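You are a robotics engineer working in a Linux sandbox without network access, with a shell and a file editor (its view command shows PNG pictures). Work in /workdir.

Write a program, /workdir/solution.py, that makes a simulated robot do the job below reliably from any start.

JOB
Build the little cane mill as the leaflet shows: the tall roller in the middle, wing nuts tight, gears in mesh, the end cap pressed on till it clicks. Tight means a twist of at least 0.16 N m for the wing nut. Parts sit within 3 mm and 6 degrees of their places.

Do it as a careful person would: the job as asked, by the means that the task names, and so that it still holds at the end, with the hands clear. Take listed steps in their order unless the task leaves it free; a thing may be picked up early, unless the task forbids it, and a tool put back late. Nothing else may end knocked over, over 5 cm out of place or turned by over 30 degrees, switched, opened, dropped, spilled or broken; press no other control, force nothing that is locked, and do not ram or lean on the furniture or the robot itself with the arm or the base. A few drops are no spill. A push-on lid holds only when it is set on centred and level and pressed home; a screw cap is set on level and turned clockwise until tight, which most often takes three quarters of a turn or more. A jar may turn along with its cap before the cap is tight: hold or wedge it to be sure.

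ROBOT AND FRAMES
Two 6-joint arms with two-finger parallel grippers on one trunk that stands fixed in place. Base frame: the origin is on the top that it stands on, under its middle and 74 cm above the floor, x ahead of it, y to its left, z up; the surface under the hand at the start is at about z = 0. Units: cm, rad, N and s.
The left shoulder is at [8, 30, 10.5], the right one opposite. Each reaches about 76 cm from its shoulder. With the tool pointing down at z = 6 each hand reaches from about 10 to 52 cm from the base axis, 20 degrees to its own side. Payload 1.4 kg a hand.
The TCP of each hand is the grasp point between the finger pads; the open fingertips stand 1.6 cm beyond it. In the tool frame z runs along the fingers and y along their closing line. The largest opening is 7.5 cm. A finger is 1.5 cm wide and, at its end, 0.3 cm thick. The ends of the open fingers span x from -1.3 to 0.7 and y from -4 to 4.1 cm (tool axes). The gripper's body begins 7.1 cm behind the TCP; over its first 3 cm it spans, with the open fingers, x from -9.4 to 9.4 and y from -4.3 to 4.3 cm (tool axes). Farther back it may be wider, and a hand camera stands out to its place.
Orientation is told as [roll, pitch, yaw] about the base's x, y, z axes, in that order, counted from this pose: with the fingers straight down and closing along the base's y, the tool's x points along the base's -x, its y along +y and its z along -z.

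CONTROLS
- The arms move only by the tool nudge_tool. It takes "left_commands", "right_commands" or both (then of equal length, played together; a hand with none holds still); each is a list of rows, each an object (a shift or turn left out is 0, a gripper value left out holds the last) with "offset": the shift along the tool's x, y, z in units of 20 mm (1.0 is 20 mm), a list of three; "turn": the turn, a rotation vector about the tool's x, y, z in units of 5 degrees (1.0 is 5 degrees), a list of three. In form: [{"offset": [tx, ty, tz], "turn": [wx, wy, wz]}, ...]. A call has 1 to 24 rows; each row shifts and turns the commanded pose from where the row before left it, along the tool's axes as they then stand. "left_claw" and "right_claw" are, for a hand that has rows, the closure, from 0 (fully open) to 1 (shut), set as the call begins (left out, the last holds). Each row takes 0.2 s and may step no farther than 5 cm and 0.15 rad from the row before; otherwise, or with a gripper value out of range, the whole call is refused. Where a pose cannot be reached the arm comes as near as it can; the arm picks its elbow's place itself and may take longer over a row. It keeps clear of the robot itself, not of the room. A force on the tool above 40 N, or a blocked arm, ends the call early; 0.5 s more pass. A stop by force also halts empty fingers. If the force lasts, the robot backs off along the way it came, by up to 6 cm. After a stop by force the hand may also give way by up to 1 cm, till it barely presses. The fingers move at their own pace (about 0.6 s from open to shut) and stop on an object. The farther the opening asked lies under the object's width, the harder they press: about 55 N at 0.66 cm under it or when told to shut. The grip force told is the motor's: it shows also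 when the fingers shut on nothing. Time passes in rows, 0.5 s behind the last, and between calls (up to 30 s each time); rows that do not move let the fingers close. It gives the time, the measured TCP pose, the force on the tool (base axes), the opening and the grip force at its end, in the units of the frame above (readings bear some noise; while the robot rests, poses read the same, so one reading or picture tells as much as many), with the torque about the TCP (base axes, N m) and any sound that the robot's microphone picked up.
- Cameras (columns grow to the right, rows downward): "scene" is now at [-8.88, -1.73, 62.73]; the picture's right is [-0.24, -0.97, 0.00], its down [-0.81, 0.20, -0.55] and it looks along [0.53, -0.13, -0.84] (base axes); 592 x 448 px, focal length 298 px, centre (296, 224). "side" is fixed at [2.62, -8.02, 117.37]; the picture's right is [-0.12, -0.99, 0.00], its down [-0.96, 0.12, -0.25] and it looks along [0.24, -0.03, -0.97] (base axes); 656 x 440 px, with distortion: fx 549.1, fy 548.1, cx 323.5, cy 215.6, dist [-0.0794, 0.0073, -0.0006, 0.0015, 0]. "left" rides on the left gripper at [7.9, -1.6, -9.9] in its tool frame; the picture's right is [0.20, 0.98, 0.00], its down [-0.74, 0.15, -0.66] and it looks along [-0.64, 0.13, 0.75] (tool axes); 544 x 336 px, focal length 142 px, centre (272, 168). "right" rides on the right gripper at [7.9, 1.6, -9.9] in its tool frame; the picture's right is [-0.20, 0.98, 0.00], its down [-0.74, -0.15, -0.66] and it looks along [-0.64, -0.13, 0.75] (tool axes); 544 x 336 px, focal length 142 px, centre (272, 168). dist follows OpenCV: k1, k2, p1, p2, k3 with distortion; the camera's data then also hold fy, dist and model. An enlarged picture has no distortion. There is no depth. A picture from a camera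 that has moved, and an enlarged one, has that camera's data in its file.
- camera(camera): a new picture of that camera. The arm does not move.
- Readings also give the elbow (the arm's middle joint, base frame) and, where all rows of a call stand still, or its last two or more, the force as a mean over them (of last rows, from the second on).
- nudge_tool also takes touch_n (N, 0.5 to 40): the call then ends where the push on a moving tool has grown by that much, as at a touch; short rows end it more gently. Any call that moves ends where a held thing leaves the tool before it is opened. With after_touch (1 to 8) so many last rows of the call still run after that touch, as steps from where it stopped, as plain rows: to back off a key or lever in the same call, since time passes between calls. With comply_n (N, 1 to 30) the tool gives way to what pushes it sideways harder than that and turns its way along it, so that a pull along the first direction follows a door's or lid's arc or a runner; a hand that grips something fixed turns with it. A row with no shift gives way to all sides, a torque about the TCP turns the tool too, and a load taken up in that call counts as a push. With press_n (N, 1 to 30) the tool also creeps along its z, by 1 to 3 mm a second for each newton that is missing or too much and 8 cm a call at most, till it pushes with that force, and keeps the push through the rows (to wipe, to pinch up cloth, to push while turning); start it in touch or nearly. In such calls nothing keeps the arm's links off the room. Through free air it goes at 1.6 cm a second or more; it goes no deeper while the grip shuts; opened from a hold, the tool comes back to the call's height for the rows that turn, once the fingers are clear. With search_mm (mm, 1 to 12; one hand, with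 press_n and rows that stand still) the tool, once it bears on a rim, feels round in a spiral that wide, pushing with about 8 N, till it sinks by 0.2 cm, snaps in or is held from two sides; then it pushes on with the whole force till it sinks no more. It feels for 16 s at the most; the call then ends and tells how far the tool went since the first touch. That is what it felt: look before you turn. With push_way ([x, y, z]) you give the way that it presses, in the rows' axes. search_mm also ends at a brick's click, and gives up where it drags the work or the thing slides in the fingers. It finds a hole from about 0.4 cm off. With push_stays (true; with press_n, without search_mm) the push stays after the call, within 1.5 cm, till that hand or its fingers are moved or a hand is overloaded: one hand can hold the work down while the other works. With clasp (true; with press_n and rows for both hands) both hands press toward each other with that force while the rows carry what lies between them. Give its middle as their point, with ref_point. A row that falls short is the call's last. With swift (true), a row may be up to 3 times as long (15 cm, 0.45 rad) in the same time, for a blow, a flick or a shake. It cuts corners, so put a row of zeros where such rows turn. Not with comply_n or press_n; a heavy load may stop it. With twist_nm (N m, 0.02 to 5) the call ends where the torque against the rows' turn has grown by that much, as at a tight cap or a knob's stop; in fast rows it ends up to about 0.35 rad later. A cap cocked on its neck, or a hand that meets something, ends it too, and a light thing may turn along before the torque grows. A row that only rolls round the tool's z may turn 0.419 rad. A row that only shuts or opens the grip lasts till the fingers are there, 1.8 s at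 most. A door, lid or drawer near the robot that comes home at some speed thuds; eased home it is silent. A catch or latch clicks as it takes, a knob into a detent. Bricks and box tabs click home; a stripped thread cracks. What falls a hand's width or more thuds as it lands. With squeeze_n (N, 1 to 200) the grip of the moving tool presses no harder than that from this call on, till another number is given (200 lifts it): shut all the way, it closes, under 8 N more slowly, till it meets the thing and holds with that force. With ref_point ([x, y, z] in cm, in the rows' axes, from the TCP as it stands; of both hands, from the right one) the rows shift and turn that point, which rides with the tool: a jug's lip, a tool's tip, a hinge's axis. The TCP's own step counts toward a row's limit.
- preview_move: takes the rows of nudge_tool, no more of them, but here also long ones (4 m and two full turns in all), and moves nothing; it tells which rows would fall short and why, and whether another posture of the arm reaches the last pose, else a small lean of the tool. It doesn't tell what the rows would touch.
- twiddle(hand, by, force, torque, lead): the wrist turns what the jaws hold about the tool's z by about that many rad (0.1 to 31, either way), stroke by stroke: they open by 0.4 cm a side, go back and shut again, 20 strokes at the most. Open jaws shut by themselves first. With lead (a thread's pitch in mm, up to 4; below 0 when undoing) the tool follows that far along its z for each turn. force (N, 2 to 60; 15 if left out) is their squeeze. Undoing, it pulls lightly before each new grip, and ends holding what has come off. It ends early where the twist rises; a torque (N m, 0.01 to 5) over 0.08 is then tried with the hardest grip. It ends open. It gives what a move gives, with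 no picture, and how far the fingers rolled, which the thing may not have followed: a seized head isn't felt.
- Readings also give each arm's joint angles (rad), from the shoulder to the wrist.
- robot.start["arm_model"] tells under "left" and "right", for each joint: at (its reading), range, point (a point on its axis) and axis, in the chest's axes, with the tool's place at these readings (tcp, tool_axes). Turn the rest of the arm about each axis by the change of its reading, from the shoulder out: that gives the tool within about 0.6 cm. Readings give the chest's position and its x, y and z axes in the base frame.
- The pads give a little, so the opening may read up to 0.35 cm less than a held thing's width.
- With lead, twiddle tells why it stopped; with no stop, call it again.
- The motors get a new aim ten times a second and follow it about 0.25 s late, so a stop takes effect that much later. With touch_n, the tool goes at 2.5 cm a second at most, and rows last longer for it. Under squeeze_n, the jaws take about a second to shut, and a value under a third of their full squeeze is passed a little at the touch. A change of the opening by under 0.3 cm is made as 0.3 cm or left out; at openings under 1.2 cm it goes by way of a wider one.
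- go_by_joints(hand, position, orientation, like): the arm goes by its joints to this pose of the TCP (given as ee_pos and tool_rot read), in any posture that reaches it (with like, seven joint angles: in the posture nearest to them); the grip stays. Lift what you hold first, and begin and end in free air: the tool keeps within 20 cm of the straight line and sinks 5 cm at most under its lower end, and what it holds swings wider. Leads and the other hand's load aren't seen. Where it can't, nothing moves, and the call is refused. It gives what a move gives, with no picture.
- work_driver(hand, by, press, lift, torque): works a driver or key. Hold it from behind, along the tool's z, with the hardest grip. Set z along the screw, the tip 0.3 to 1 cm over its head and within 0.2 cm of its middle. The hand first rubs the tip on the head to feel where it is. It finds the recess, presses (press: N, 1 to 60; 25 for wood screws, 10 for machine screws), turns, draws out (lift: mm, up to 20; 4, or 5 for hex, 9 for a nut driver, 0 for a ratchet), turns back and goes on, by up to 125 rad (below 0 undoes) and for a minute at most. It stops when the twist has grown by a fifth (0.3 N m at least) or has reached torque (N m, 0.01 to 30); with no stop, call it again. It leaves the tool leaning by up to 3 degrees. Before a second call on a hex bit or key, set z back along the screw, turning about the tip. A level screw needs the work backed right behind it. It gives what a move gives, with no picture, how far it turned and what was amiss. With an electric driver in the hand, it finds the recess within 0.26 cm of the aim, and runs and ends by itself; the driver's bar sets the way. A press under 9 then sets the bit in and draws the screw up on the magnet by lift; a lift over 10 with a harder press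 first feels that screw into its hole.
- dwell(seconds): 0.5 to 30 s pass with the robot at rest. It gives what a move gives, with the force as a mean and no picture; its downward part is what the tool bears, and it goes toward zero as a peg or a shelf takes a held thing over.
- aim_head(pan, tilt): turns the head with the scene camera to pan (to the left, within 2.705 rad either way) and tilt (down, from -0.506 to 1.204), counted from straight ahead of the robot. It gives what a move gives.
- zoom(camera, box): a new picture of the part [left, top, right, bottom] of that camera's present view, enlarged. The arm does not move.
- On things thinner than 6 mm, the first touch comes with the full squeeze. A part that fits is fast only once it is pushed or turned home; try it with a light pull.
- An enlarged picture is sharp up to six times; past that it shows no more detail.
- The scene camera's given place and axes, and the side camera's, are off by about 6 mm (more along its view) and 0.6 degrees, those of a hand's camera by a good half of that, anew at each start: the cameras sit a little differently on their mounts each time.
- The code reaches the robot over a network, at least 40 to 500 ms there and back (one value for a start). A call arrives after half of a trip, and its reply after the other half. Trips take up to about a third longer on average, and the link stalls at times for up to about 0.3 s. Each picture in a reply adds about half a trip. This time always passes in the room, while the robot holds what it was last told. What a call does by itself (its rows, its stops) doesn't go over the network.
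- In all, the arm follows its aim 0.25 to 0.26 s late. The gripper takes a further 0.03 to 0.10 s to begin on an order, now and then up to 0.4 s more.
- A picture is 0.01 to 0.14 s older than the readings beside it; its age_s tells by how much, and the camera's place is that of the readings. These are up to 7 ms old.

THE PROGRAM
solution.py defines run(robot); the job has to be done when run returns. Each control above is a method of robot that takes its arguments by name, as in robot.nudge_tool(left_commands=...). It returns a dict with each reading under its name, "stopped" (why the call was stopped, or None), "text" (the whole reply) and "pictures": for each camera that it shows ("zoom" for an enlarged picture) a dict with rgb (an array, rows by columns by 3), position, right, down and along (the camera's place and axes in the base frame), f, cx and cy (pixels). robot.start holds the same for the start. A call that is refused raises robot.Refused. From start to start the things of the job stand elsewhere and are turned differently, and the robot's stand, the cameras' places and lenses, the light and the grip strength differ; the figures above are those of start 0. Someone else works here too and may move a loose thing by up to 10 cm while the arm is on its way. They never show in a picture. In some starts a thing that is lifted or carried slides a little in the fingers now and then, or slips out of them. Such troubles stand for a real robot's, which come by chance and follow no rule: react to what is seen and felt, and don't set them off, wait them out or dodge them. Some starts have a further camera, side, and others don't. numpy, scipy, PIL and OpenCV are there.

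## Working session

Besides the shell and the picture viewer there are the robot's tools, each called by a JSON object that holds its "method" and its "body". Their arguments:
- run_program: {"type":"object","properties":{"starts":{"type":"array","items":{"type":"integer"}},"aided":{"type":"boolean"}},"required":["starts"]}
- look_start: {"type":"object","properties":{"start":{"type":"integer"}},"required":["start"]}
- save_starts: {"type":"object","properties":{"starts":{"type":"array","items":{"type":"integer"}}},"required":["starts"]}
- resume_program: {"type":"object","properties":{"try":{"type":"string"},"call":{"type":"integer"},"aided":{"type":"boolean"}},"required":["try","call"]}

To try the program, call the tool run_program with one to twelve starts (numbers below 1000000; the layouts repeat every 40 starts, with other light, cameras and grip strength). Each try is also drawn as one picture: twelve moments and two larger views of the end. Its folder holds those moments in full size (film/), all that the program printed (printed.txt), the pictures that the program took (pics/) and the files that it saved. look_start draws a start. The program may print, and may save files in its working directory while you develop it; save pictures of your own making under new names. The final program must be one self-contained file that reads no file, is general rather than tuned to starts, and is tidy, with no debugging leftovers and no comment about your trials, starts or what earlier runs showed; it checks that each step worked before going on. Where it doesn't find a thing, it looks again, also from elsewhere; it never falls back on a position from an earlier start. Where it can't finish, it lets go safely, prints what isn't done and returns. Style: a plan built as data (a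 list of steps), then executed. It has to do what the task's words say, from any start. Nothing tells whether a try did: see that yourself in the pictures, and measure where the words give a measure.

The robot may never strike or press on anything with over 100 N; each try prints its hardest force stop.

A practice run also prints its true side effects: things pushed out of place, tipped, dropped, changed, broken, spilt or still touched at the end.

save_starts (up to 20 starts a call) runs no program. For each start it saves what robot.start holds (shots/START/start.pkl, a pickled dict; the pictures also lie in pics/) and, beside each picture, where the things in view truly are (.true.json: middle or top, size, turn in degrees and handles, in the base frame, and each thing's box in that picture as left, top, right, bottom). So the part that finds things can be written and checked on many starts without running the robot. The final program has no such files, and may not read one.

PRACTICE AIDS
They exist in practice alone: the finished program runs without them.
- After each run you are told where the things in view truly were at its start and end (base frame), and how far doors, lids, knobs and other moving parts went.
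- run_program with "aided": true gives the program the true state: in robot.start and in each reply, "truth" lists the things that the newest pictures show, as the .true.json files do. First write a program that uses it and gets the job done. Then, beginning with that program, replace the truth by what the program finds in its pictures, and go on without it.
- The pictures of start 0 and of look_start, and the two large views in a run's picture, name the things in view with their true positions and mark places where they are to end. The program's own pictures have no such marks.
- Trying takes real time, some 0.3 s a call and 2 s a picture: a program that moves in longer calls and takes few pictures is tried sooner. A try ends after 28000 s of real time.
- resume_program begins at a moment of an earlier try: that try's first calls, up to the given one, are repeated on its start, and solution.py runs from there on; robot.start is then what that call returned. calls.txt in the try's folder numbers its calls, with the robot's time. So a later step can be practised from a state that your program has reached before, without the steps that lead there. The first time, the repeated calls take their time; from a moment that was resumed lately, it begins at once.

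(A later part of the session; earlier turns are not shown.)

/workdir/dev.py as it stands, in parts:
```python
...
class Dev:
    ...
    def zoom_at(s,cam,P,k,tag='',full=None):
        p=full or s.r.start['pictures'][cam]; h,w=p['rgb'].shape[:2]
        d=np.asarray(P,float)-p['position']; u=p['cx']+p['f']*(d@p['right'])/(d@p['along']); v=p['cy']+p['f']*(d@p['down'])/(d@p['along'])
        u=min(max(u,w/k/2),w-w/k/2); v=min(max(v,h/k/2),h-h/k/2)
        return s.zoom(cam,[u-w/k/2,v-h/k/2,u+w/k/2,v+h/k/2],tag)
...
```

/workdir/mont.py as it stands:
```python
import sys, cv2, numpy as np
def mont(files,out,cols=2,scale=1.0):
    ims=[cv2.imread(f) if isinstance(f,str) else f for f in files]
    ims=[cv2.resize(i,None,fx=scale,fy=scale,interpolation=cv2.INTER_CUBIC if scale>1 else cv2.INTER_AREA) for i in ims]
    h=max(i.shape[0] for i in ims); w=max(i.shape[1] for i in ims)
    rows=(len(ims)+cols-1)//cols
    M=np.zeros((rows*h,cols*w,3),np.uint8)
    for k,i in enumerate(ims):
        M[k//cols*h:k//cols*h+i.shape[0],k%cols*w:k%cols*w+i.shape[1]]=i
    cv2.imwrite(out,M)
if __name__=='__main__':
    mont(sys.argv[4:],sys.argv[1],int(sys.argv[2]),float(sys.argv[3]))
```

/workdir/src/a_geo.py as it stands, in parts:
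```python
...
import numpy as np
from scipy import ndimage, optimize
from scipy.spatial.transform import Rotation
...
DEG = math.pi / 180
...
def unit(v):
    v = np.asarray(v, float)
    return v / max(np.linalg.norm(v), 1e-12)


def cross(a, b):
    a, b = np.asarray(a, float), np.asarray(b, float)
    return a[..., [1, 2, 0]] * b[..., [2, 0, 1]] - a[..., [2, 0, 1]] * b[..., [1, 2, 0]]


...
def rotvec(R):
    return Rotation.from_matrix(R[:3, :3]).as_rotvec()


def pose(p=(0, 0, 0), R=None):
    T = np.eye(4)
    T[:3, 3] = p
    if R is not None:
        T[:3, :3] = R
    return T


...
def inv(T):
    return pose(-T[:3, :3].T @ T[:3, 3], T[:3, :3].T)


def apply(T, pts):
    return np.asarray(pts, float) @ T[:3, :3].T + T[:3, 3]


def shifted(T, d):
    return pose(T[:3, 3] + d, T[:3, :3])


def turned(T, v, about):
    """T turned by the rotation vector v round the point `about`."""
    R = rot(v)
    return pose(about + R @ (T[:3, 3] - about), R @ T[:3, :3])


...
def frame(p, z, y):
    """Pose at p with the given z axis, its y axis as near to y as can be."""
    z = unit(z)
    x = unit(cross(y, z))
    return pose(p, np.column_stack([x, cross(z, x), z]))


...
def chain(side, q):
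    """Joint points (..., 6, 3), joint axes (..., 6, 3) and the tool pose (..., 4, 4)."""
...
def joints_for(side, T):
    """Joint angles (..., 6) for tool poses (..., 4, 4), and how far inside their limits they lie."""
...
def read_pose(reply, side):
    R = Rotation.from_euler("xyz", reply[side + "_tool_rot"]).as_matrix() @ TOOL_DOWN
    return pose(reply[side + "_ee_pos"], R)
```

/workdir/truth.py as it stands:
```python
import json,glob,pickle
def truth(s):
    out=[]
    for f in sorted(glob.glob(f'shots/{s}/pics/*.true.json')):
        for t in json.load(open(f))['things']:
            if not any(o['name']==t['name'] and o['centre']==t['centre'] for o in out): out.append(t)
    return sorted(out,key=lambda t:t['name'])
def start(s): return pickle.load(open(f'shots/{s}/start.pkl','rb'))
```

View /workdir/tmp/a.png

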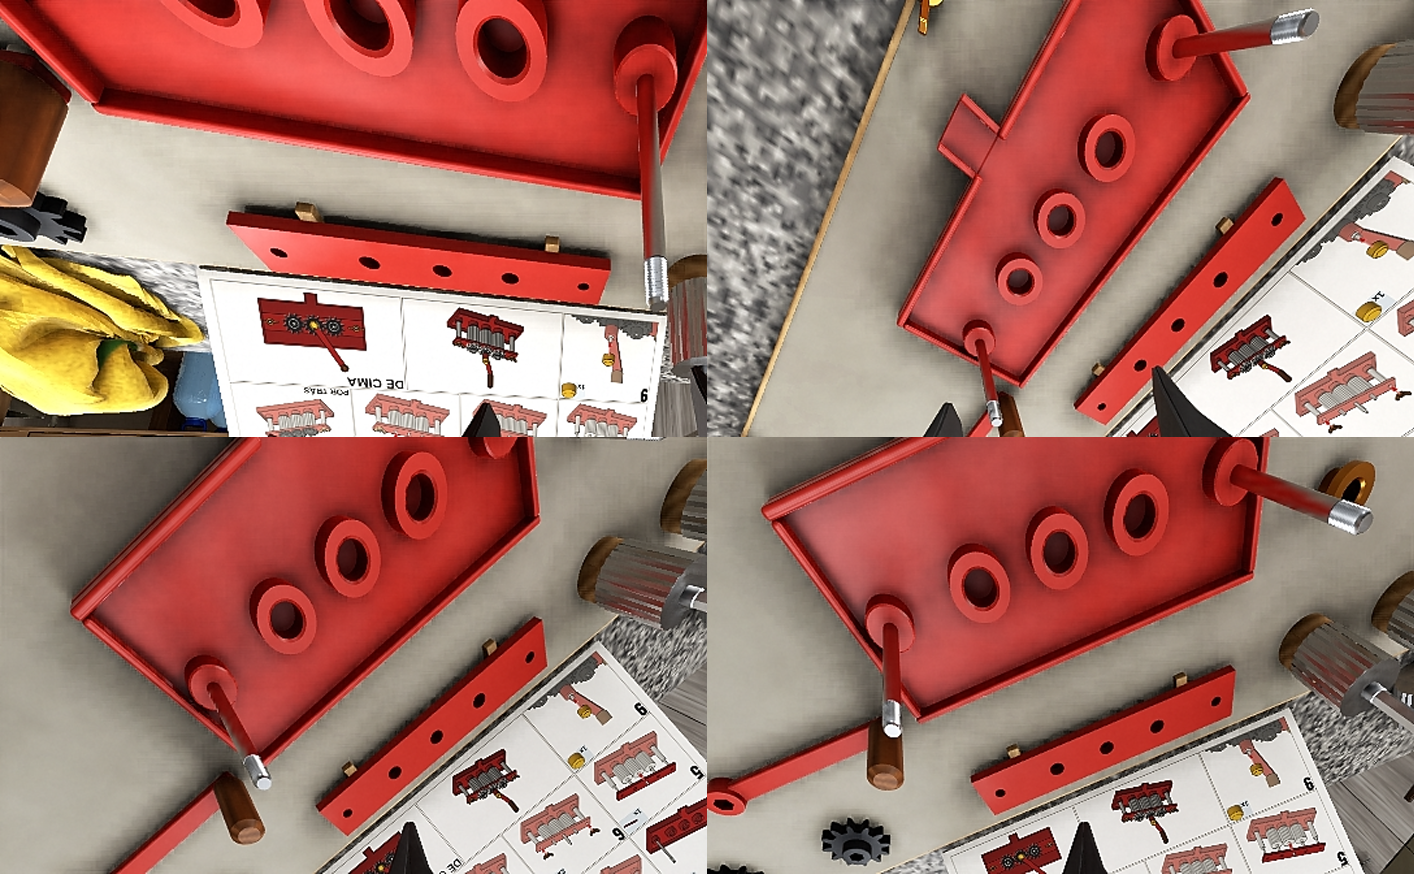

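```bash
cd /workdir; cat > src/b_shape.py <<'E'
# ---------------------------------------------------------------- shapes: solids and their edges

GREY, COLOURED, OUTLINE = 0, 1, 2
CHANNEL_WEIGHTS = np.array([[1.0, 1.0, 1.0], [0.45, 1.6, 1.6], [0.1, 1.8, 0.6]], np.float32)


class Shape:
    """A union of cylinders and convex blocks, with the edges that a picture shows of it."""

    def __init__(self, step=0.12, paint=GREY):
        self.step, self.paint = step, paint
        self.samples, self.sides, self.rods, self.blocks, self.corners = [], [], [], [], []

    def _add(self, pts, dirs, paint=None, mouth=(0, 0, 0, 0)):
        tail = np.tile([*mouth, self.paint if paint is None else paint], (len(pts), 1))
        self.samples.append(np.hstack([pts, np.broadcast_to(dirs, pts.shape), tail]))

    def line(self, a, b, paint=None):
        a, b = np.asarray(a, float), np.asarray(b, float)
        n = max(1, round(np.linalg.norm(b - a) / self.step))
        self._add(a + np.outer((np.arange(n) + 0.5) / n, b - a), unit(b - a), paint)

    def loop(self, pts, paint=None):
        for a, b in zip(pts, np.roll(pts, -1, 0)):
            self.line(a, b, paint)

    def circle(self, r, z, at=(0, 0), mouth=None, step=None):
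        """A round edge; with mouth = (radius, z) it lies in a recess and shows only through that."""
        n = max(16, round(2 * math.pi * r / (step or self.step)))
        a = (np.arange(n) + 0.5) * 2 * math.pi / n
        c, s = np.cos(a), np.sin(a)
        pts = np.column_stack([at[0] + r * c, at[1] + r * s, np.full(n, z)])
        self._add(pts, np.column_stack([-s, c, 0 * a]), None, (*at, mouth[1], mouth[0]) if mouth else (0, 0, 0, 0))

    def rod(self, a, b, r, solid=True, sides=True, paint=None):
        a, b = np.asarray(a, float), np.asarray(b, float)
        u, length = unit(b - a), np.linalg.norm(b - a)
        if solid:
            self.rods.append([*a, *u, length, r])
        if sides:
            n = max(1, round(length / self.step))
            for s in (np.arange(n) + 0.5) / n:
                self.sides.append([*(a + s * (b - a)), *u, r, self.paint if paint is None else paint])

    def drum(self, r, z0, z1, at=(0, 0), rims=(True, True), sides=True, step=None):
        self.rod((*at, z0), (*at, z1), r, sides=sides)
        for z, drawn in zip((z0, z1), rims):
            if drawn:
                self.circle(r, z, at, step=step)

    def block(self, bottom, top, edges=True):
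        """A convex solid between two faces whose corners match."""
        bottom, top = np.asarray(bottom, float), np.asarray(top, float)
        corners = np.vstack([bottom, top])
        planes = np.unique(np.round(spatial.ConvexHull(corners).equations, 4), axis=0)
        self.blocks.append(planes)
        self.corners.append(corners)
        if edges:
            self.loop(bottom)
            self.loop(top)
            for a, b in zip(bottom, top):
                self.line(a, b)

    def prism(self, outline, z0, z1, edges=True):
        self.block([(*p, z0) for p in outline], [(*p, z1) for p in outline], edges)

    def box(self, x0, x1, y0, y1, z0, z1, edges=True):
        self.prism([(x0, y0), (x1, y0), (x1, y1), (x0, y1)], z0, z1, edges)

    def finish(self):
        self.samples = np.vstack(self.samples) if self.samples else np.zeros((0, 11))
        self.sides, self.rods = np.reshape(self.sides, (-1, 8)), np.reshape(self.rods, (-1, 8))
        most = max([len(b) for b in self.blocks], default=1)
        self.blocks = np.reshape([np.resize(b, (most, 4)) for b in self.blocks], (-1, most, 4))
        a, u, length, r = self.rods[:, :3], self.rods[:, 3:6], self.rods[:, 6:7], self.rods[:, 7:]
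        rim = r * np.sqrt(np.maximum(1 - u * u, 0))
        ends = [a + rim, a - rim, a + u * length + rim, a + u * length - rim, self.samples[:, :3]]
        ends = np.vstack(ends + self.corners)
        self.centre = (ends.min(0) + ends.max(0)) / 2
        self.radius = np.linalg.norm(ends.max(0) - ends.min(0)) / 2
        return self

    def crossed(self, start, way, grow=-0.03, ahead=1.0):
        """Which of the rays start + t * way, 0 < t < ahead, pass through the solid."""
        hit = np.zeros(len(start), bool)
        if len(self.rods):
            a, u, length, r = self.rods[:, :3], self.rods[:, 3:6], self.rods[:, 6], self.rods[:, 7] + grow
            oz, dz = start @ u.T - (a * u).sum(1), way @ u.T
            dz = np.where(abs(dz) < 1e-9, 1e-9, dz)
            A = np.maximum((way * way).sum(1)[:, None] - dz * dz, 1e-9)
            B = (start * way).sum(1)[:, None] - way @ a.T - oz * dz
            C = (start * start).sum(1)[:, None] - 2 * start @ a.T + (a * a).sum(1) - oz * oz - r * r
            root = np.sqrt(np.maximum(B * B - A * C, 0))
            t0, t1 = (-grow - oz) / dz, (length + grow - oz) / dz
            enter = np.maximum(np.maximum((-B - root) / A, np.minimum(t0, t1)), 0)
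            leave = np.minimum(np.minimum((-B + root) / A, np.maximum(t0, t1)), ahead)
            hit |= (enter < leave).any(1)
        if len(self.blocks):
            normals = self.blocks[..., :3].reshape(-1, 3)
            size = (len(start),) + self.blocks.shape[:2]
            out = (start @ normals.T).reshape(size) + self.blocks[..., 3] - grow
            rate = (way @ normals.T).reshape(size)
            rate = np.where(abs(rate) < 1e-9, 1e-9, rate)
            t = -out / rate
            enter = np.where(rate < 0, t, 0).max(2)
            leave = np.where(rate > 0, t, ahead).min(2)
            hit |= (np.maximum(enter, 0) < np.minimum(leave, ahead)).any(1)
        return hit

    def distance(self, pts):
        """How far points lie from the solid (for blocks, at least how far); negative inside."""
        best = np.full(len(pts), np.inf)
        if len(self.rods):
            a, u, length, r = self.rods[:, :3], self.rods[:, 3:6], self.rods[:, 6], self.rods[:, 7]
            z = pts @ u.T - (a * u).sum(1)
            square = (pts * pts).sum(1)[:, None] - 2 * pts @ a.T + (a * a).sum(1) - z * z
            side, end = np.sqrt(np.maximum(square, 0)) - r, np.maximum(-z, z - length)
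            d = np.hypot(np.maximum(side, 0), np.maximum(end, 0)) + np.minimum(np.maximum(side, end), 0)
            best = d.min(1)
        if len(self.blocks):
            out = (pts @ self.blocks[..., :3].reshape(-1, 3).T).reshape((len(pts),) + self.blocks.shape[:2])
            best = np.minimum(best, (out + self.blocks[..., 3]).max(2).min(1))
        return best

    def edges_from(self, eye, thin=1):
        """Points, directions and paints of the edges that an eye (in the shape's frame) sees."""
        S, rods = self.samples[::thin], self.sides[::thin]
        pts, dirs, paints = S[:, :3], S[:, 3:6], S[:, 10]
        start, seen = pts.copy(), np.ones(len(S), bool)
        deep = S[:, 9] > 0
        if deep.any():
            way = eye - pts[deep]
            t = (S[deep, 8] - pts[deep, 2]) / np.where(abs(way[:, 2]) < 1e-6, 1e-6, way[:, 2])
            start[deep] += t[:, None] * way
            seen[deep] = (t > 0) & (np.linalg.norm(start[deep, :2] - S[deep, 6:8], axis=1) < S[deep, 9])
        if len(rods):
            u, r = rods[:, 3:6], rods[:, 6:7]
            e = eye - rods[:, :3]
            e -= (e * u).sum(1)[:, None] * u
            far = np.maximum(np.linalg.norm(e, axis=1)[:, None], 1e-6)
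            k = np.minimum(r / far, 1)
            near, aside = rods[:, :3] + r * k * e / far, r * np.sqrt(1 - k * k) * cross(u, e / far)
            limbs = np.vstack([near + aside, near - aside])
            pts, start = np.vstack([pts, limbs]), np.vstack([start, limbs])
            dirs, paints = np.vstack([dirs, u, u]), np.hstack([paints, rods[:, 7], rods[:, 7]])
            seen = np.hstack([seen, k[:, 0] < 1, k[:, 0] < 1])
        seen &= ~self.crossed(start, eye - start)
        rim = seen & (paints == OUTLINE)
        seen[rim] = ~self.crossed(pts[rim], pts[rim] - eye)
        return pts[seen], dirs[seen], paints[seen].astype(int)


E
cat > src/c_fit.py <<'E'
# ---------------------------------------------------------------- fitting shapes to pictures


class View:
    """A picture with the pose C of its camera, and what may hide things in it: (shape, pose) pairs."""

    def __init__(self, picture, C, camera="", covers=()):
        self.rgb = np.ascontiguousarray(picture["rgb"][..., :3])
        self.f, self.centre = picture["f"], np.array([picture["cx"], picture["cy"]]) - 0.5
        self.C, self.camera, self.covers = C, camera, list(covers)
        self.size = np.array(self.rgb.shape[1::-1])
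        self._levels = {}

    def level(self, blur):
        """Brightness and two colour differences, smoothed."""
        if blur not in self._levels:
            mix = np.array([[0.33, 0.4, 0.27], [0.6, -0.6, 0.0], [0.25, 0.35, -0.6]], np.float32)
            self._levels[blur] = cv2.GaussianBlur(self.rgb.astype(np.float32) @ mix.T, (0, 0), blur)
        return self._levels[blur]

    def pixels(self, seen):
        """Pixels of points given in the camera's frame."""
        return self.f * seen[..., :2] / np.maximum(seen[..., 2:], 0.5) + self.centre

    def project(self, pts):
        return self.pixels(apply(inv(self.C), pts))

    def rays(self, uv):
        flat = (np.asarray(uv, float) - self.centre) / self.f
        return np.concatenate([flat, np.ones(flat.shape[:-1] + (1,))], -1) @ self.C[:3, :3].T

    def on_plane(self, uv, z):
        way = self.rays(uv)
        return self.C[:3, 3] + way * ((z - self.C[2, 3]) / way[..., 2])[..., None]

    def inside(self, uv, margin=3):
        return ((uv > margin) & (uv < self.size - 1 - margin)).all(-1)


def camera_pose(picture):
    R = np.column_stack([picture["right"], picture["down"], picture["along"]])
    left, _, right = np.linalg.svd(R)
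    return pose(picture["position"], left @ right)


def covered(pts, eye, covers, grow=0.05):
    """Which world points the (shape, pose) pairs hide from the eye."""
    hidden = np.zeros(len(pts), bool)
    if not len(pts):
        return hidden
    way = eye - pts
    square = (way * way).sum(1)
    for shape, T in covers:
        off = apply(T, shape.centre) - pts
        t = np.clip((off * way).sum(1) / square, 0, 1)
        near = ~hidden & (np.linalg.norm(off - t[:, None] * way, axis=1) < shape.radius + 0.3)
        if near.any():
            lift = pts[near] + way[near] * (0.25 / np.sqrt(square[near]))[:, None]
            hidden[near] = shape.crossed(apply(inv(T), lift), way[near] @ T[:3, :3], grow)
    return hidden


class Unknown:
    """A pose to be found: a first guess, and how far it may shift (cm) and turn (degrees)."""

    def __init__(self, T, shift, turn, axes=None, about=None):
        self.guess = self.T = T
        axes = np.eye(3) if axes is None else axes
        self.about = T[:3, 3] if about is None else np.asarray(about, float)
        self.spread = np.zeros((6, 6))
        self.spread[:3, :3] = axes * shift
        self.spread[3:, 3:] = axes * np.multiply(turn, DEG)

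    def at(self, x):
        d = self.spread @ x
        return shifted(turned(self.guess, d[3:], self.about), d[:3])


class Sighting:
    """A shape in a view. Its pose and the camera's are chains of fixed and unknown poses."""

    def __init__(self, view, shape, links, camera=None, covers=(), most=450, weight=1.0):
        self.view, self.shape, self.links = view, shape, links
        self.camera = camera or [view.C]
        self.covers, self.most, self.weight = list(covers), most, weight

    @staticmethod
    def _product(links):
        T = np.eye(4)
        for link in links:
            T = T @ (link.T if isinstance(link, Unknown) else link)
        return T

    def relative(self):
        return inv(self._product(self.camera)) @ self._product(self.links)

    def trace(self):
        """The visible edge points in the camera's frame, their pixels, normals and paints."""
        view, C, T = self.view, self._product(self.camera), self._product(self.links)
        M = inv(C) @ T
        eye = inv(M)[:3, 3]
        spacing = self.shape.step * view.f / max(np.linalg.norm(eye - self.shape.centre), 5)
        pts, dirs, paints = self.shape.edges_from(eye, max(1, int(2.5 / spacing)))
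        seen, dirs = apply(M, pts), dirs @ M[:3, :3].T
        uv = view.pixels(seen)
        along = dirs[:, :2] - seen[:, :2] * dirs[:, 2:] / np.maximum(seen[:, 2:], 0.5)
        length = np.linalg.norm(along, axis=1)
        keep = np.flatnonzero((seen[:, 2] > 2) & view.inside(uv) & (length > 0.2))
        keep = keep[~covered(apply(T, pts[keep]), C[:3, 3], self.covers)]
        keep = keep[~covered(apply(view.C, seen[keep]), view.C[:3, 3], view.covers, 0.15)]
        if len(keep) > self.most:
            keep = keep[np.linspace(0, len(keep) - 1, self.most).astype(int)]
        along = along[keep] / length[keep, None]
        return seen[keep], uv[keep], np.column_stack([-along[:, 1], along[:, 0]]), paints[keep]


PROFILE = 14


def edge_profiles(view, uv, normals, paints, pitch):
    """How strong an edge of the right direction is at each step along the normals, from 0 to 1."""
    image = view.level(0.7 if pitch < 1.3 else 1.2 if pitch < 2.6 else 2.4)
    steps = np.arange(-PROFILE - 1, PROFILE + 2) * pitch
    along = np.column_stack([normals[:, 1], -normals[:, 0]]) * max(1.6, pitch)
    at = uv[:, None, None] + along[:, None, None] * np.array([-1, 0, 1])[:, None, None]
    at = (at + normals[:, None, None] * steps[:, None]).reshape(len(uv), -1, 2).astype(np.float32)
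    strip = cv2.remap(image, at, None, cv2.INTER_LINEAR, borderMode=cv2.BORDER_REPLICATE)
    strip = strip.reshape(len(uv), 3, -1, 3)
    light = strip[:, 1, 1:-1, 0]
    strip = strip * CHANNEL_WEIGHTS[paints][:, None, None]
    across = np.linalg.norm((strip[:, :, 2:] - strip[:, :, :-2]).mean(1), axis=-1) / (2 * min(pitch, 1.5))
    askew = np.linalg.norm(strip[:, 2, 1:-1] - strip[:, 0, 1:-1], axis=-1) / (2 * max(1.6, pitch))
    clutter = ndimage.uniform_filter1d(askew, 7, axis=1)
    clean = np.maximum(across - 0.7 * askew, 0)
    return across, clean / (clean + 1.5 + 0.02 * light + 1.5 * clutter)


def edge_peaks(across, strength):
    """Sub-step places of the edges along each profile, and their strengths (0 where there is none)."""
    low, mid, high = across[:, :-2], across[:, 1:-1], across[:, 2:]
    peak = (mid >= low) & (mid > high)
    bend = np.where(peak, low - 2 * mid + high, -1) - 1e-6
    places = np.arange(-PROFILE + 1, PROFILE) + np.where(peak, 0.5 * (low - high) / bend, 0)
    nearby = ndimage.maximum_filter1d(mid, 9, axis=1) + 1e-6
    return places, np.where(peak, strength[:, 1:-1] ** 2 * np.sqrt(mid / nearby), 0)


class Fit:
    """Moves the unknown poses till the shapes' edges lie on those of the pictures."""

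    def __init__(self, sightings, unknowns):
        self.sightings, self.unknowns = sightings, unknowns
        self.x = np.zeros(6 * len(unknowns))
        self.cov = np.eye(len(self.x))
        self.rng = np.random.default_rng(0)
        self.support, self.counts = [0.0] * len(sightings), [0] * len(sightings)

    def _set(self, x):
        for i, unknown in enumerate(self.unknowns):
            unknown.T = unknown.at(x[6 * i:6 * i + 6])

    def _twists(self):
        """For each sighting, how its shape moves in the camera's frame with each parameter."""
        now = [inv(s.relative()) for s in self.sightings]
        twists = np.zeros((len(now), 6, len(self.x)))
        for k in range(len(self.x)):
            self._set(self.x + 1e-4 * (np.arange(len(self.x)) == k))
            for i, s in enumerate(self.sightings):
                D = s.relative() @ now[i]
                twists[i, :, k] = D[0, 3], D[1, 3], D[2, 3], D[2, 1], D[0, 2], D[1, 0]
        self._set(self.x)
        return twists * 1e4

    def _measure(self, spread):
        """Edge profiles of all sightings, wide enough for that covariance, and their Jacobians."""
        rows = []
        for i, (s, twist) in enumerate(zip(self.sightings, self._twists())):
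            seen, uv, normals, paints = s.trace()
            self.counts[i] = len(uv)
            if not len(uv):
                continue
            push = np.column_stack([normals, -(normals * seen[:, :2]).sum(1) / seen[:, 2]]) * s.view.f / seen[:, 2:]
            J = np.hstack([push, cross(seen, push)]) @ twist
            reach = 2.5 * np.sqrt(((J @ spread) * J).sum(1).mean())
            pitch = float(np.clip(reach / PROFILE, 0.8, 8))
            places, power = edge_peaks(*edge_profiles(s.view, uv, normals, paints, pitch))
            rows.append((J / pitch, places, power, np.full(len(uv), s.weight), np.full(len(uv), i)))
        return [np.concatenate(column) for column in zip(*rows)] if rows else None

    def _search(self, J, places, power, weight, spread):
        """The best step among random ones, drawn ever closer round the best so far."""
        few = slice(None, None, max(1, len(J) // 500))
        field = np.pad(ndimage.gaussian_filter1d(power[few], 0.9, axis=1) * 2.25, ((0, 0), (1, 1)))
        field = (np.minimum(field, 0.6) * weight[few, None]).astype(np.float32)
        Jf, base = J[few].astype(np.float32), np.arange(len(field))[:, None] * field.shape[1]
        root = np.linalg.cholesky(spread + 1e-9 * np.eye(len(spread)))

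        def merit(steps):
            index = np.clip(Jf @ steps.T.astype(np.float32) + PROFILE + 0.5, 0, field.shape[1] - 1).astype(np.int32)
            return field.ravel()[base + index].sum(0) - 0.002 * len(field) * ((self.x + steps) ** 2).sum(1)

        pool = np.vstack([0 * self.x, self.rng.standard_normal((1500, len(self.x))) @ root.T])
        for scale, kept in ((0.5, 40), (0.3, 20), (0.2, 12), (0.1, 6)):
            best = pool[np.argsort(-merit(pool))[:kept]]
            noise = self.rng.standard_normal((kept * (700 // kept), len(self.x))) @ root.T
            pool = np.vstack([best, np.repeat(best, 700 // kept, 0) + scale * noise])
        return pool[np.argmax(merit(pool))]

    def _settle(self, J, places, power, weight, step, widths):
        for width in widths:
            pull = power * np.exp(-0.5 * ((places - (J @ step)[:, None]) / width) ** 2)
            target = places[np.arange(len(J)), pull.argmax(1)]
            w = weight * pull.max(1) / (pull.max(1) + 0.15) / (2.5 * width) ** 2
            H = J.T @ (J * w[:, None]) + np.eye(len(step))
            step = np.linalg.solve(H, J.T @ (w * target) - self.x)
        self.cov = np.linalg.inv(H)
        return step

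    def run(self, scales=(1.0, 0.35, 0.0)):
        """One round for each scale of the search (in units of the first guess's spread; 0: none)."""
        for scale in scales:
            spread = scale ** 2 * np.eye(len(self.x)) + (0 if scale else 0.0)
            measured = self._measure(spread)
            if measured is None:
                break
            J, places, power, weight, owner = measured
            step = self._search(J, places, power, weight, spread) if scale else 0 * self.x
            step = self._settle(J, places, power, weight, step, (1.6, 1.2, 1.2, 0.9, 0.9, 0.9))
            self.x = self.x + step
            self._set(self.x)
            hits = (np.sqrt(power) * np.exp(-0.5 * ((places - (J @ step)[:, None]) / 1.2) ** 2)).max(1)
            self.support = [hits[owner == i].mean() if n else 0.0 for i, n in enumerate(self.counts)]
        return self

    @property
    def score(self):
        return float(np.dot(self.support, self.counts) / max(sum(self.counts), 1))

    def doubt(self, unknown):
        """The standard deviations of an unknown's shift and turn."""
        i = 6 * self.unknowns.index(unknown)
        return np.sqrt(np.diag(unknown.spread @ self.cov[i:i + 6, i:i + 6] @ unknown.spread.T))


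E
sed -i 's/^from scipy import ndimage, optimize/from scipy import ndimage, optimize, spatial/' src/a_geo.py; echo >> src/a_geo.py; echo >> src/a_geo.py
cat > lib.py <<'E'
import glob,pickle,sys,time
sys.path.insert(0,'/workdir')
for _f in sorted(glob.glob('/workdir/src/*.py')): exec(compile(open(_f).read(),_f,'exec'))
from mont import mont
from truth import truth,start
np.set_printoptions(precision=3,suppress=True,linewidth=170)
def draw(sightings,k=2,crop=False,pad=25,size=None):
    v=sightings[0].view; im=cv2.resize(v.rgb[...,::-1],None,fx=k,fy=k,interpolation=cv2.INTER_CUBIC); U=[]
    for s in sightings:
        uv=s.trace()[1]; U.append(uv)
        for p in uv: cv2.circle(im,tuple(((p+.5)*k*16-8).astype(int)),12,(0,255,0),-1,cv2.LINE_AA,4)
    U=np.vstack(U)
    if crop and len(U):
        a=np.maximum((U.min(0)-pad)*k,0).astype(int); b=((U.max(0)+pad)*k).astype(int); im=im[a[1]:b[1],a[0]:b[0]]
    if size: f=size/max(im.shape[:2]); im=cv2.resize(im,None,fx=f,fy=f,interpolation=cv2.INTER_AREA)
    return im
E
cat > tmp/t3.py <<'E'
exec(open('lib.py').read())
L=pickle.load(open('runs/006_start2/data.pkl','rb'))
D=dict(h=2.0,rho=.24,br=1.65,bz=2.8,bore=.95,ch=1.1,cd=.15,p=4.8,sp=10.5,sr=1.2,sz=2.6,floor=1.0,st=12.9,str=.4)
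def foot(D):
    s=Shape(0.25,COLOURED); h,r=D['h'],D['rho']
    s.box(-6+r,6-r,-13+r,13-r,0,D['floor'],False); s.box(-8.5,-6,-1.5,1.5,0,1,False)
    c=np.array([(-6+r,-13+r),(6-r,-13+r),(6-r,13-r),(-6+r,13-r)])
    runs=[(c[0],c[1]),(c[1],c[2]),(c[2],c[3]),(c[3],(c[3][0],2)),((c[0][0],-2),c[0])]
    for a,b in runs:
        s.rod((*a,h-r),(*b,h-r),r,paint=OUTLINE)
        lo,hi=np.minimum(a,b)-r,np.maximum(a,b)+r
        s.box(lo[0],hi[0],lo[1],hi[1],0,h-r,False)
    for y in(-1,0,1):
        at=(0,y*D['p']); s.drum(D['br'],D['floor'],D['bz'],at,(False,True),False,step=.15); s.circle(D['ch'],D['bz'],at,step=.15); s.circle(D['bore'],D['bz']-D['cd'],at,(D['ch'],D['bz']),step=.15)
    for y in(-1,1):
        at=(0,y*D['sp']); s.drum(D['sr'],D['floor'],D['sz'],at,(False,True),False,step=.15); s.drum(D['str'],D['sz'],D['st'],at,(False,False))
    return s.finish()
M=pose((32.5,-7,1.2)); sh=foot(D); ims=[]
for e in [e for e in L if e['tag']=='calz'][:4]+[e for e in L if e['tag']=='geo'][0:8:7]:
    v=View(e['pic'],camera_pose(e['pic'])); u=Unknown(M,0.8,2.5 if e['tag']=='calz' else .5)
    s=Sighting(v,sh,[u],most=900); t=time.time(); f=Fit([s],[u]).run((1,.5,.2,.05,0))
    print(time.time()-t,f.score,f.counts,u.T[:3,3],rotvec(u.T)/DEG); ims.append(draw([s],1.3))
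mont(ims,'tmp/a.png',2,1)
E
python3 tmp/t3.py
```

```text
0.09808635711669922 0.3455178812883389 [428] [32.07  -6.614  1.139] [-0.911  0.993 -0.809]
0.1270463466644287 0.5134465928505325 [878] [32.781 -7.151  1.775] [-0.108 -1.911  0.77 ]
0.10221672058105469 0.4959880283872413 [764] [32.813 -7.626  1.637] [-1.482 -1.921 -0.301]
0.11993098258972168 0.490802068698452 [878] [32.817 -7.398  1.719] [-1.358 -1.599  0.069]
0.09687042236328125 0.4275893134353198 [745] [31.817 -6.086  2.424] [-0.353 -1.208 -0.303]
0.10923647880554199 0.4621689980572035 [684] [31.485 -7.671  4.381] [-0.168  0.445 -0.471]
```

View /workdir/tmp/a.png

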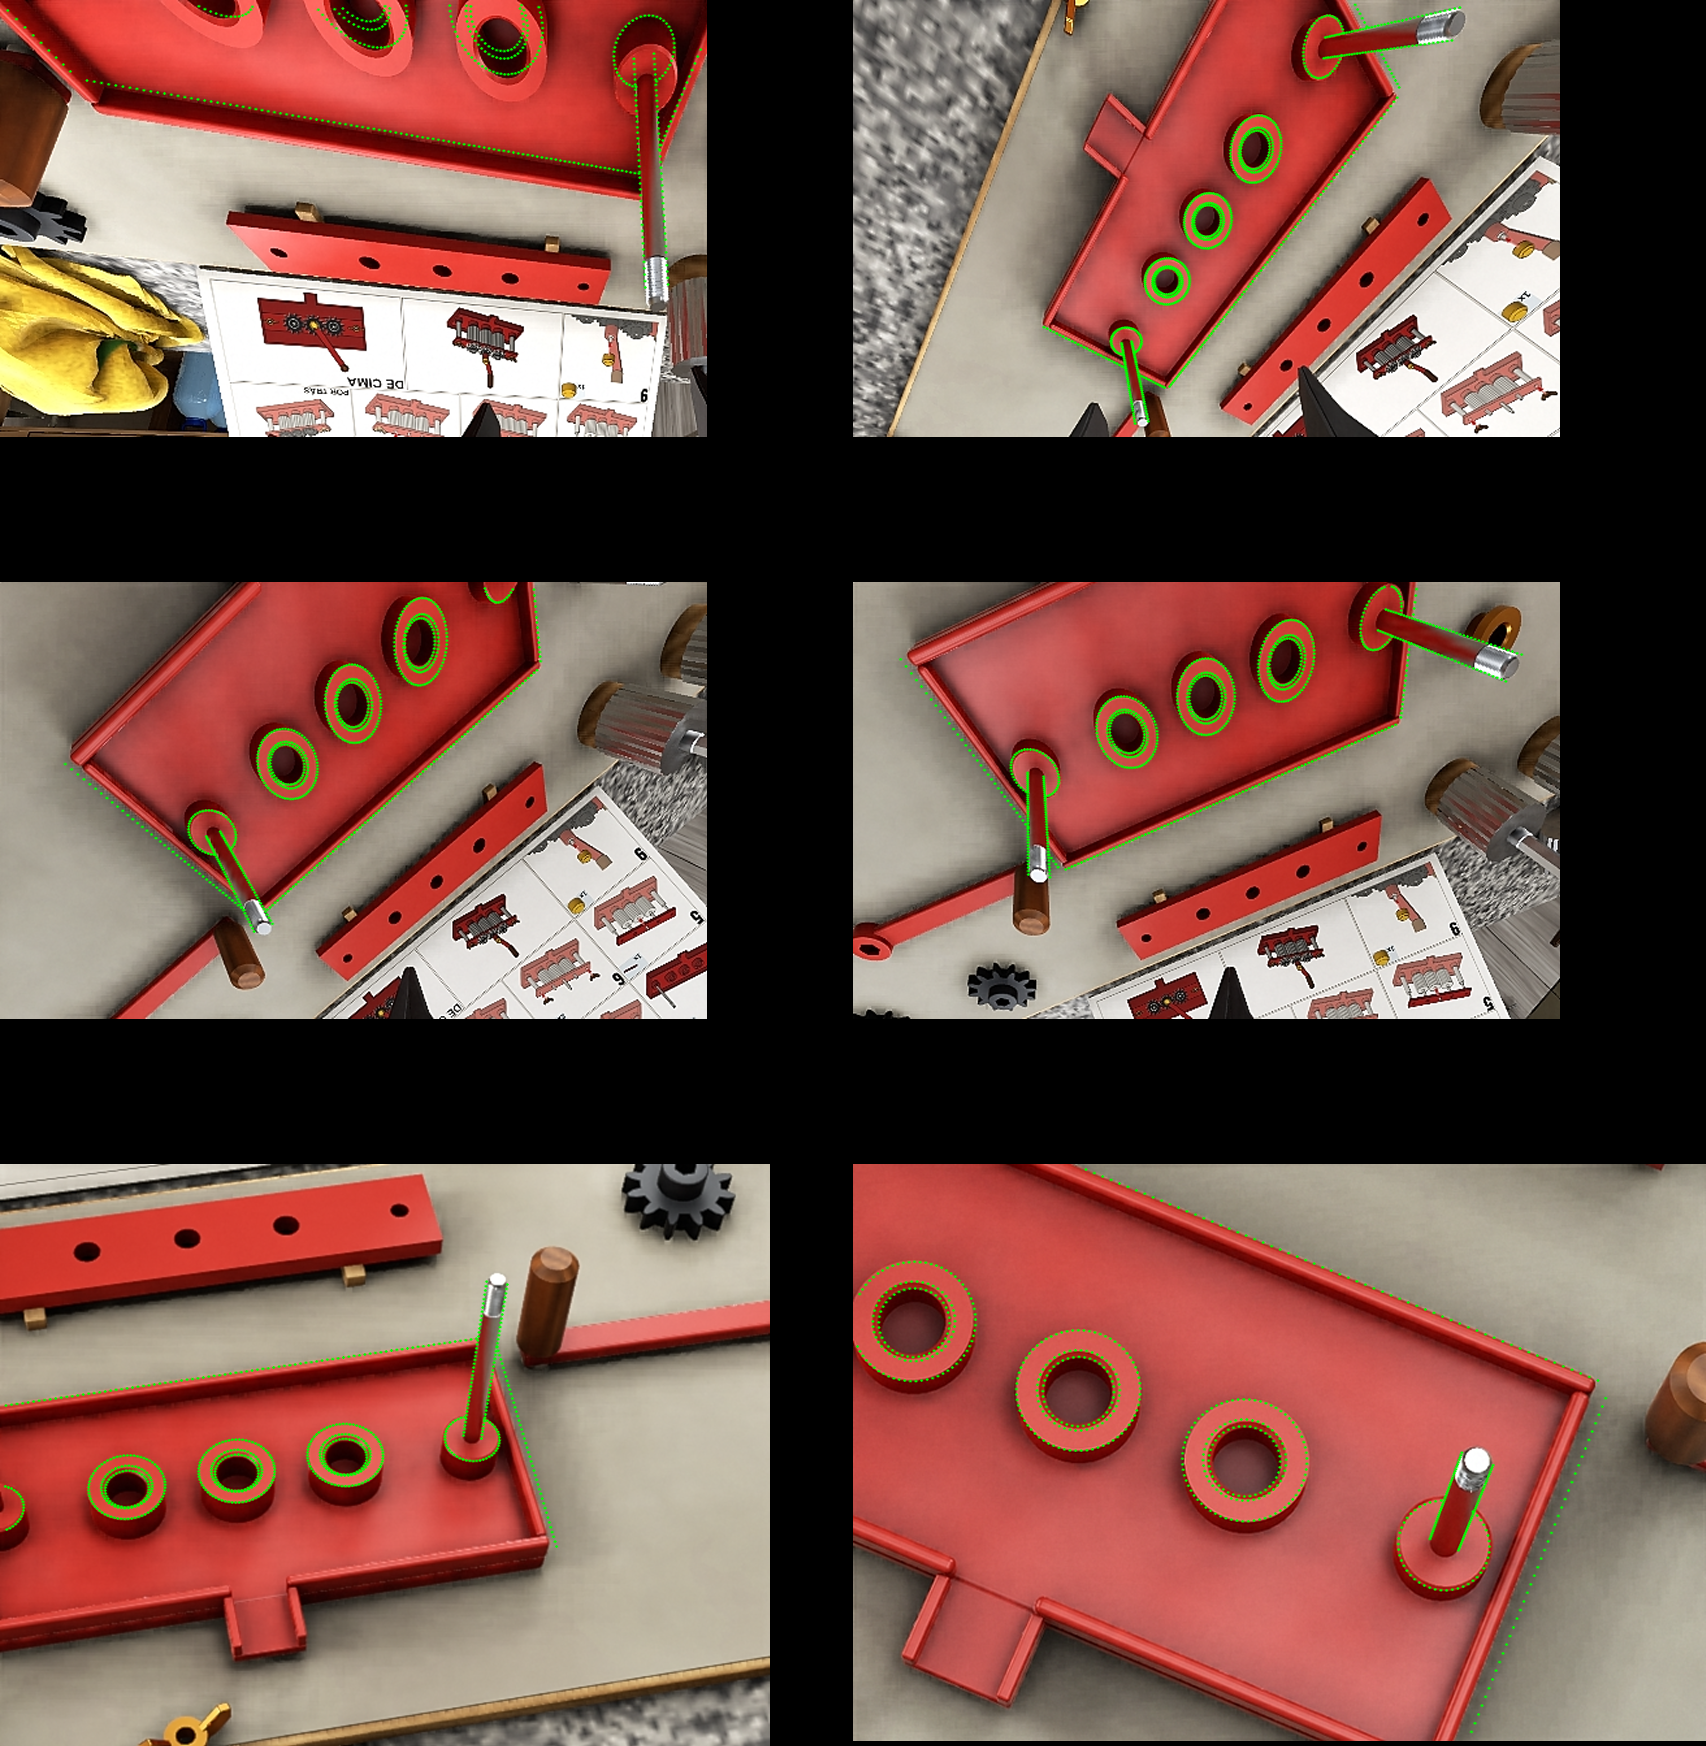

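```bash
cd /workdir; cat >> lib.py <<'E'
def bundle(build,D,keys,items,iters=4,pitch=1.0,prior=0.2,quiet=False):
    """items: list of (sighting, unknown or None) ; build(D)->shape shared by those whose .tag is True. Schur on dims."""
    for it in range(iters):
        sh=build(D); alt=[build({**D,k:D[k]+.011}) for k in keys]
        H=np.eye(len(keys))/prior**2; g=np.zeros(len(keys)); sc=[]
        for S,U in items:
            for s in S:
                if getattr(s,'tag',True): s.shape=sh
            f=Fit(S,U); f.run((0,)) ; sc.append(f.score)
            Hs=np.zeros((len(f.x)+len(keys),)*2); gs=np.zeros(len(Hs))
            for s,tw in zip(S,f._twists()):
                seen,uv,n,pa=s.trace()
                if len(uv)<5: continue
                push=np.column_stack([n,-(n*seen[:,:2]).sum(1)/seen[:,2]])*s.view.f/seen[:,2:]
                J=np.hstack([push,cross(seen,push)])@tw; Jd=np.zeros((len(uv),len(keys)))
                if getattr(s,'tag',True):
                  m=s.most; s.most=10**6
                  for j,a in enumerate(alt):
                    s.shape=a; s2,uv2,n2,_=s.trace()
                    d,i=spatial.cKDTree(s2).query(seen); ok=(d<.6*sh.step)&(abs((n2[i]*n).sum(1))>.98)
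                    dd=((uv2[i]-uv)*(n+n2[i]*np.sign((n2[i]*n).sum(1))[:,None])/2).sum(1)/.011
                    Jd[:,j]=np.where(ok&(abs(dd)<3*s.view.f/seen[:,2]),dd,0)
                  s.shape=sh; s.most=m
                pl,pw=edge_peaks(*edge_profiles(s.view,uv,n,pa,pitch)); pl=pl*pitch
                wd=max(1.2,4/(1+it))*pitch
                pull=pw*np.exp(-.5*(pl/wd)**2); t=pl[np.arange(len(uv)),pull.argmax(1)]; w=pull.max(1)/(pull.max(1)+.15)
                A=np.hstack([J,Jd]); Hs+=A.T@(A*w[:,None]); gs+=A.T@(w*t)
            k=len(f.x); Hpp=Hs[:k,:k]+np.eye(k); Hi=np.linalg.inv(Hpp)
            H+=Hs[k:,k:]-Hs[k:,:k]@Hi@Hs[:k,k:]; g+=gs[k:]-Hs[k:,:k]@Hi@gs[:k]
            for u in U: u.guess=u.T
        d=np.linalg.solve(H,g)
        for k,x in zip(keys,d): D[k]=float(D[k]+x)
        if not quiet or it==iters-1: print('%.3f'%np.mean(sc),' '.join('%s=%.3f'%(k,D[k]) for k in keys))
    print('sd',' '.join('%s:%.3f'%(k,x) for k,x in zip(keys,np.sqrt(np.diag(np.linalg.inv(H))))))
    return D
E
cat > tmp/t3.py <<'E'
exec(open('lib.py').read())
st=start(0); p=st['pictures']['scene']; v=View(p,camera_pose(p))
print(v.on_plane([(156,287),(150+131/710*130,120+208/538*140*538/538)],1.2)-[32.5,-22,0])
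for k,uv in ((11,(24,190)),(10,(578,45))):
    import json
    j=json.load(open('runs/004_start0/pics/%03d_zoom.json'%k)); j['rgb']=cv2.imread('runs/004_start0/pics/%03d_zoom.png'%k)
    v=View(j,camera_pose(j)); print(v.on_plane(np.array([uv if k==10 else (uv[0],uv[1])])/1.2,1.2)-[32.5,-22,0])
L=pickle.load(open('runs/006_start2/data.pkl','rb'))
D=dict(h=2.0,rho=.24,br=1.72,bz=2.9,bore=.98,ch=1.13,cd=.15,p=5.0,sp=10.9,sr=1.25,sz=2.7,floor=1.0,st=12.9,str=.4,str2=.3,w=6,l=13,bx=15,bh=.65,bs=.47,bt=1.8)
def foot(D):
    s=Shape(0.25,COLOURED); h,r=D['h'],D['rho']; w,l=D['w'],D['l']
    s.box(-w+r,w-r,-l+r,l-r,0,D['floor'],False); s.box(-8.5,-6,-1.5,1.5,0,1,False)
    c=np.array([(-w+r,-l+r),(w-r,-l+r),(w-r,l-r),(-w+r,l-r)])
    runs=[(c[0],c[1]),(c[1],c[2]),(c[2],c[3]),(c[3],(c[3][0],2)),((c[0][0],-2),c[0])]
    for a,b in runs:
        s.rod((*a,h-r),(*b,h-r),r,paint=OUTLINE)
        lo,hi=np.minimum(a,b)-r,np.maximum(a,b)+r
        s.box(lo[0],hi[0],lo[1],hi[1],0,h-r,False)
    for y in(-1,0,1):
        at=(0,y*D['p']); s.drum(D['br'],D['floor'],D['bz'],at,(False,True),False,step=.15); s.circle(D['ch'],D['bz'],at,step=.15); s.circle(D['bore'],D['bz']-D['cd'],at,(D['ch'],D['bz']),step=.15)
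        s.circle(D['bh'],D['bt'],(D['bx'],y*D['p']),step=.15)
    for y in(-1,1):
        at=(0,y*D['sp']); s.drum(D['sr'],D['floor'],D['sz'],at,(False,True),False,step=.15); s.drum(D['str'],D['sz'],D['st']-.2,at,(False,False)); s.circle(D['str2'],D['st'],at)
        s.circle(D['bs'],D['bt'],(D['bx'],y*D['sp']),step=.15)
    s.box(D['bx']-2.3,D['bx']+2.3,-12.5,12.5,D['bt']-1,D['bt'])
    return s.finish()
if __name__=='__main__':
  M=pose((32.5,-7,1.2)); sh=foot(D); items=[]
  for e in [e for e in L if e['tag']=='calz']:
    v=View(e['pic'],camera_pose(e['pic'])); u=Unknown(M,1,2.5)
    s=Sighting(v,sh,[u],most=1500); f=Fit([s],[u]).run((1,.7,.5,.2,.05,0)); u.guess=u.T
    print('%.2f'%f.score,end=' ')
    if f.score>.36: items.append(([s],[u]))
  D=bundle(foot,D,[k for k in D if k not in('floor','bx','bt')],items,7,quiet=True)
  mont([draw(S,1.3) for S,U in items[1:20:5]],'tmp/a.png',2,1)
E
python3 tmp/t3.py
```

```text
[[-11.251  44.067   1.2  ]
 [ 21.357  39.663   1.2  ]]
[[21.523 43.364  1.2  ]]
[[ 21.117 -44.204   1.2  ]]
0.57 0.53 0.54 0.51 0.56 0.58 0.58 0.53 0.56 0.57 0.53 0.55 0.58 0.59 0.40 0.49 0.46 0.45 0.48 0.48 0.50 0.49 0.48 0.50 0.46 0.52 0.59 0.47 0.698 h=2.222 rho=0.226 br=1.703 bz=2.524 bore=0.919 ch=0.914 cd=0.097 p=5.005 sp=10.810 sr=1.305 sz=2.495 st=12.899 str=0.384 str2=0.301 w=5.999 l=13.013 bh=0.596 bs=0.404
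sd h:0.029 rho:0.049 br:0.001 bz:0.007 bore:0.006 ch:0.002 cd:0.012 p:0.002 sp:0.004 sr:0.002 sz:0.008 st:0.010 str:0.001 str2:0.004 w:0.005 l:0.007 bh:0.003 bs:0.005
```

```bash
cd /workdir; cat > tmp/t4.py <<'E'
__name__='x'
exec(open('tmp/t3.py').read().replace('print(','(lambda *a:0)('))
D.update(h=2.2,rho=.2,br=1.7,bz=2.5,bore=.92,ch=1.07,cd=.15,p=5,sp=10.8,sr=1.3,sz=2.5,bh=.6,bs=.41,str=.385)
sh=foot(D); out={}
for run,yb in (('006_start2',-7),('006_start9',-12)):
  L=pickle.load(open(f'runs/{run}/data.pkl','rb')); M=pose((32.5,yb,1.2))
  for a,b in zip(L,L[1:]):
    if a['tag']!='cal': continue
    C=camera_pose(b['pic']); u=Unknown(C,1,2.5,about=[32.5,yb,8])
    S=[Sighting(View(e['pic'],C),sh,[M],[u],most=900) for e in (b,a)]
    f=Fit(S,[u]).run((1,.7,.4,.2,.05,0,0))
    out.setdefault((run,a['cam']),[]).append((read_pose(a['state'],a['cam']),C,u.T,f.score,a['state'][a['cam']+'_ft_force']))
pickle.dump(out,open('tmp/cal.pkl','wb'))
E
python3 tmp/t4.py; cat > tmp/t5.py <<'E'
exec(open('lib.py').read())
out=pickle.load(open('tmp/cal.pkl','rb'))
def grav(side,q):
    P,A,T=chain(side,q); ms=[((P[1]+P[2])/2,1.47,1),((P[2]+P[3])/2,.98,2),((P[3]+P[4])/2,.47,3),(P[4]+2*T[:3,2],.4,4),(apply(T,[-4,0,-8]),.7,5)]
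    return np.array([sum(cross((c-P[j])/100,-Z*9.81*m)@A[j] for c,m,k in ms if k>=j) for j in range(6)])
for (run,side),R in out.items():
    mount=np.mean([inv(r[0])@r[1] for r in R],0); u,_,vt=np.linalg.svd(mount[:3,:3]); mount[:3,:3]=u@vt
    R=[r for r in R if r[3]>.5]
    Q=[joints_for(side,r[1]@inv(mount))[0] for r in R]; G=[grav(side,q) for q in Q]
    print(run,side,len(R),mount[:3,3],'raw tcp err',np.mean([gap(r[1]@inv(mount),r[2]@inv(mount)) for r in R],0)*[1,57.3])
    for name,idx in (('mount',range(6)),('off',range(12)),('off+grav',range(17))):
        idx=list(idx)
        def res(p,pr=True):
            x=np.zeros(22); x[idx]=p; o=[]
            for q,g,r in zip(Q,G,R):
                dq=x[6:12].copy(); dq[1:]+=x[12:17]*g[1:]
                T=chain(side,q+dq)[2]@pose(x[:3],rot(x[3:6])); E=inv(T)@r[2]@inv(mount)
                o+=[*E[:3,3],*(rotvec(E)*20)]
            return np.r_[o,p*np.r_[[.1]*3,[1]*3,[.5]*16][idx]] if pr else np.reshape(o,(-1,6))
        s=optimize.least_squares(res,np.zeros(len(idx))); e=res(s.x,False)
        print('  ',name,'rms cm',e[:,:3].std(0),'deg',e[:,3:].std(0)/20*57.3)
        if name!='mount': print('      ',s.x[:3],s.x[3:6]*57.3,s.x[6:12]*57.3,s.x[12:]*57.3)
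E
python3 tmp/t5.py
```

```text
006_start2 right 14 [ 8.027  1.6   -9.844] raw tcp err [0.333 1.641]
   mount rms cm [0.18  0.188 0.159] deg [0.788 0.711 0.314]
   off rms cm [0.079 0.065 0.052] deg [0.102 0.103 0.15 ]
       [0.014 0.088 0.088] [ 0.066  0.044 -0.214] [-0.985  0.26  -0.213  0.857 -1.546  0.031] []
   off+grav rms cm [0.058 0.069 0.049] deg [0.088 0.082 0.143]
       [0.015 0.075 0.127] [ 0.094  0.052 -0.186] [-0.968  0.204 -2.183  0.81  -1.559  0.015] [ 0.006  0.348  0.181 -0.142 -0.142]
006_start2 left 14 [ 7.934 -1.616 -9.957] raw tcp err [1.259 4.981]
   mount rms cm [0.766 0.477 0.303] deg [1.793 1.692 0.87 ]
   off rms cm [0.174 0.219 0.196] deg [0.27  0.372 0.257]
       [ 0.025  0.163 -0.252] [-0.33  -0.143 -1.254] [-1.619 -2.105  3.989 -4.765 -0.626 -3.376] []
   off+grav rms cm [0.134 0.169 0.145] deg [0.305 0.425 0.288]
       [ 0.013  0.104 -0.284] [-0.311 -0.146 -1.123] [-1.564 -3.496  6.447 -4.752 -0.666 -3.438] [ 0.137 -0.365 -0.47   0.678  0.726]
006_start9 right 14 [ 8.034  1.642 -9.835] raw tcp err [1.    3.601]
   mount rms cm [0.45  0.32  0.161] deg [1.89  0.783 0.918]
   off rms cm [0.182 0.174 0.202] deg [0.395 0.363 0.272]
       [-0.248  0.008 -0.919] [ 0.259 -0.661 -0.039] [ 1.048 -2.008  3.173 -4.094 -0.106 -0.075] []
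   off+grav rms cm [0.141 0.149 0.115] deg [0.31  0.352 0.291]
       [-0.286 -0.028 -0.981] [ 0.122 -0.588  0.074] [ 1.209 -3.464  3.133 -3.787  0.111  0.015] [ 0.249  0.064 -0.969 -0.003  4.786]
006_start9 left 14 [ 7.891 -1.583 -9.951] raw tcp err [0.555 2.411]
   mount rms cm [0.296 0.488 0.173] deg [1.318 0.682 0.381]
   off rms cm [0.072 0.068 0.099] deg [0.097 0.102 0.172]
       [-0.076 -0.478 -0.436] [ 0.659 -0.153  0.624] [ 0.493  0.531  0.574  0.824  0.553 -2.318] []
   off+grav rms cm [0.073 0.065 0.099] deg [0.101 0.1   0.138]
       [-0.084 -0.466 -0.413] [ 0.628 -0.187  0.609] [ 0.487  0.576  0.583  0.62   0.581 -2.261] [-0.005 -0.01   0.338  0.013 -6.986]
```

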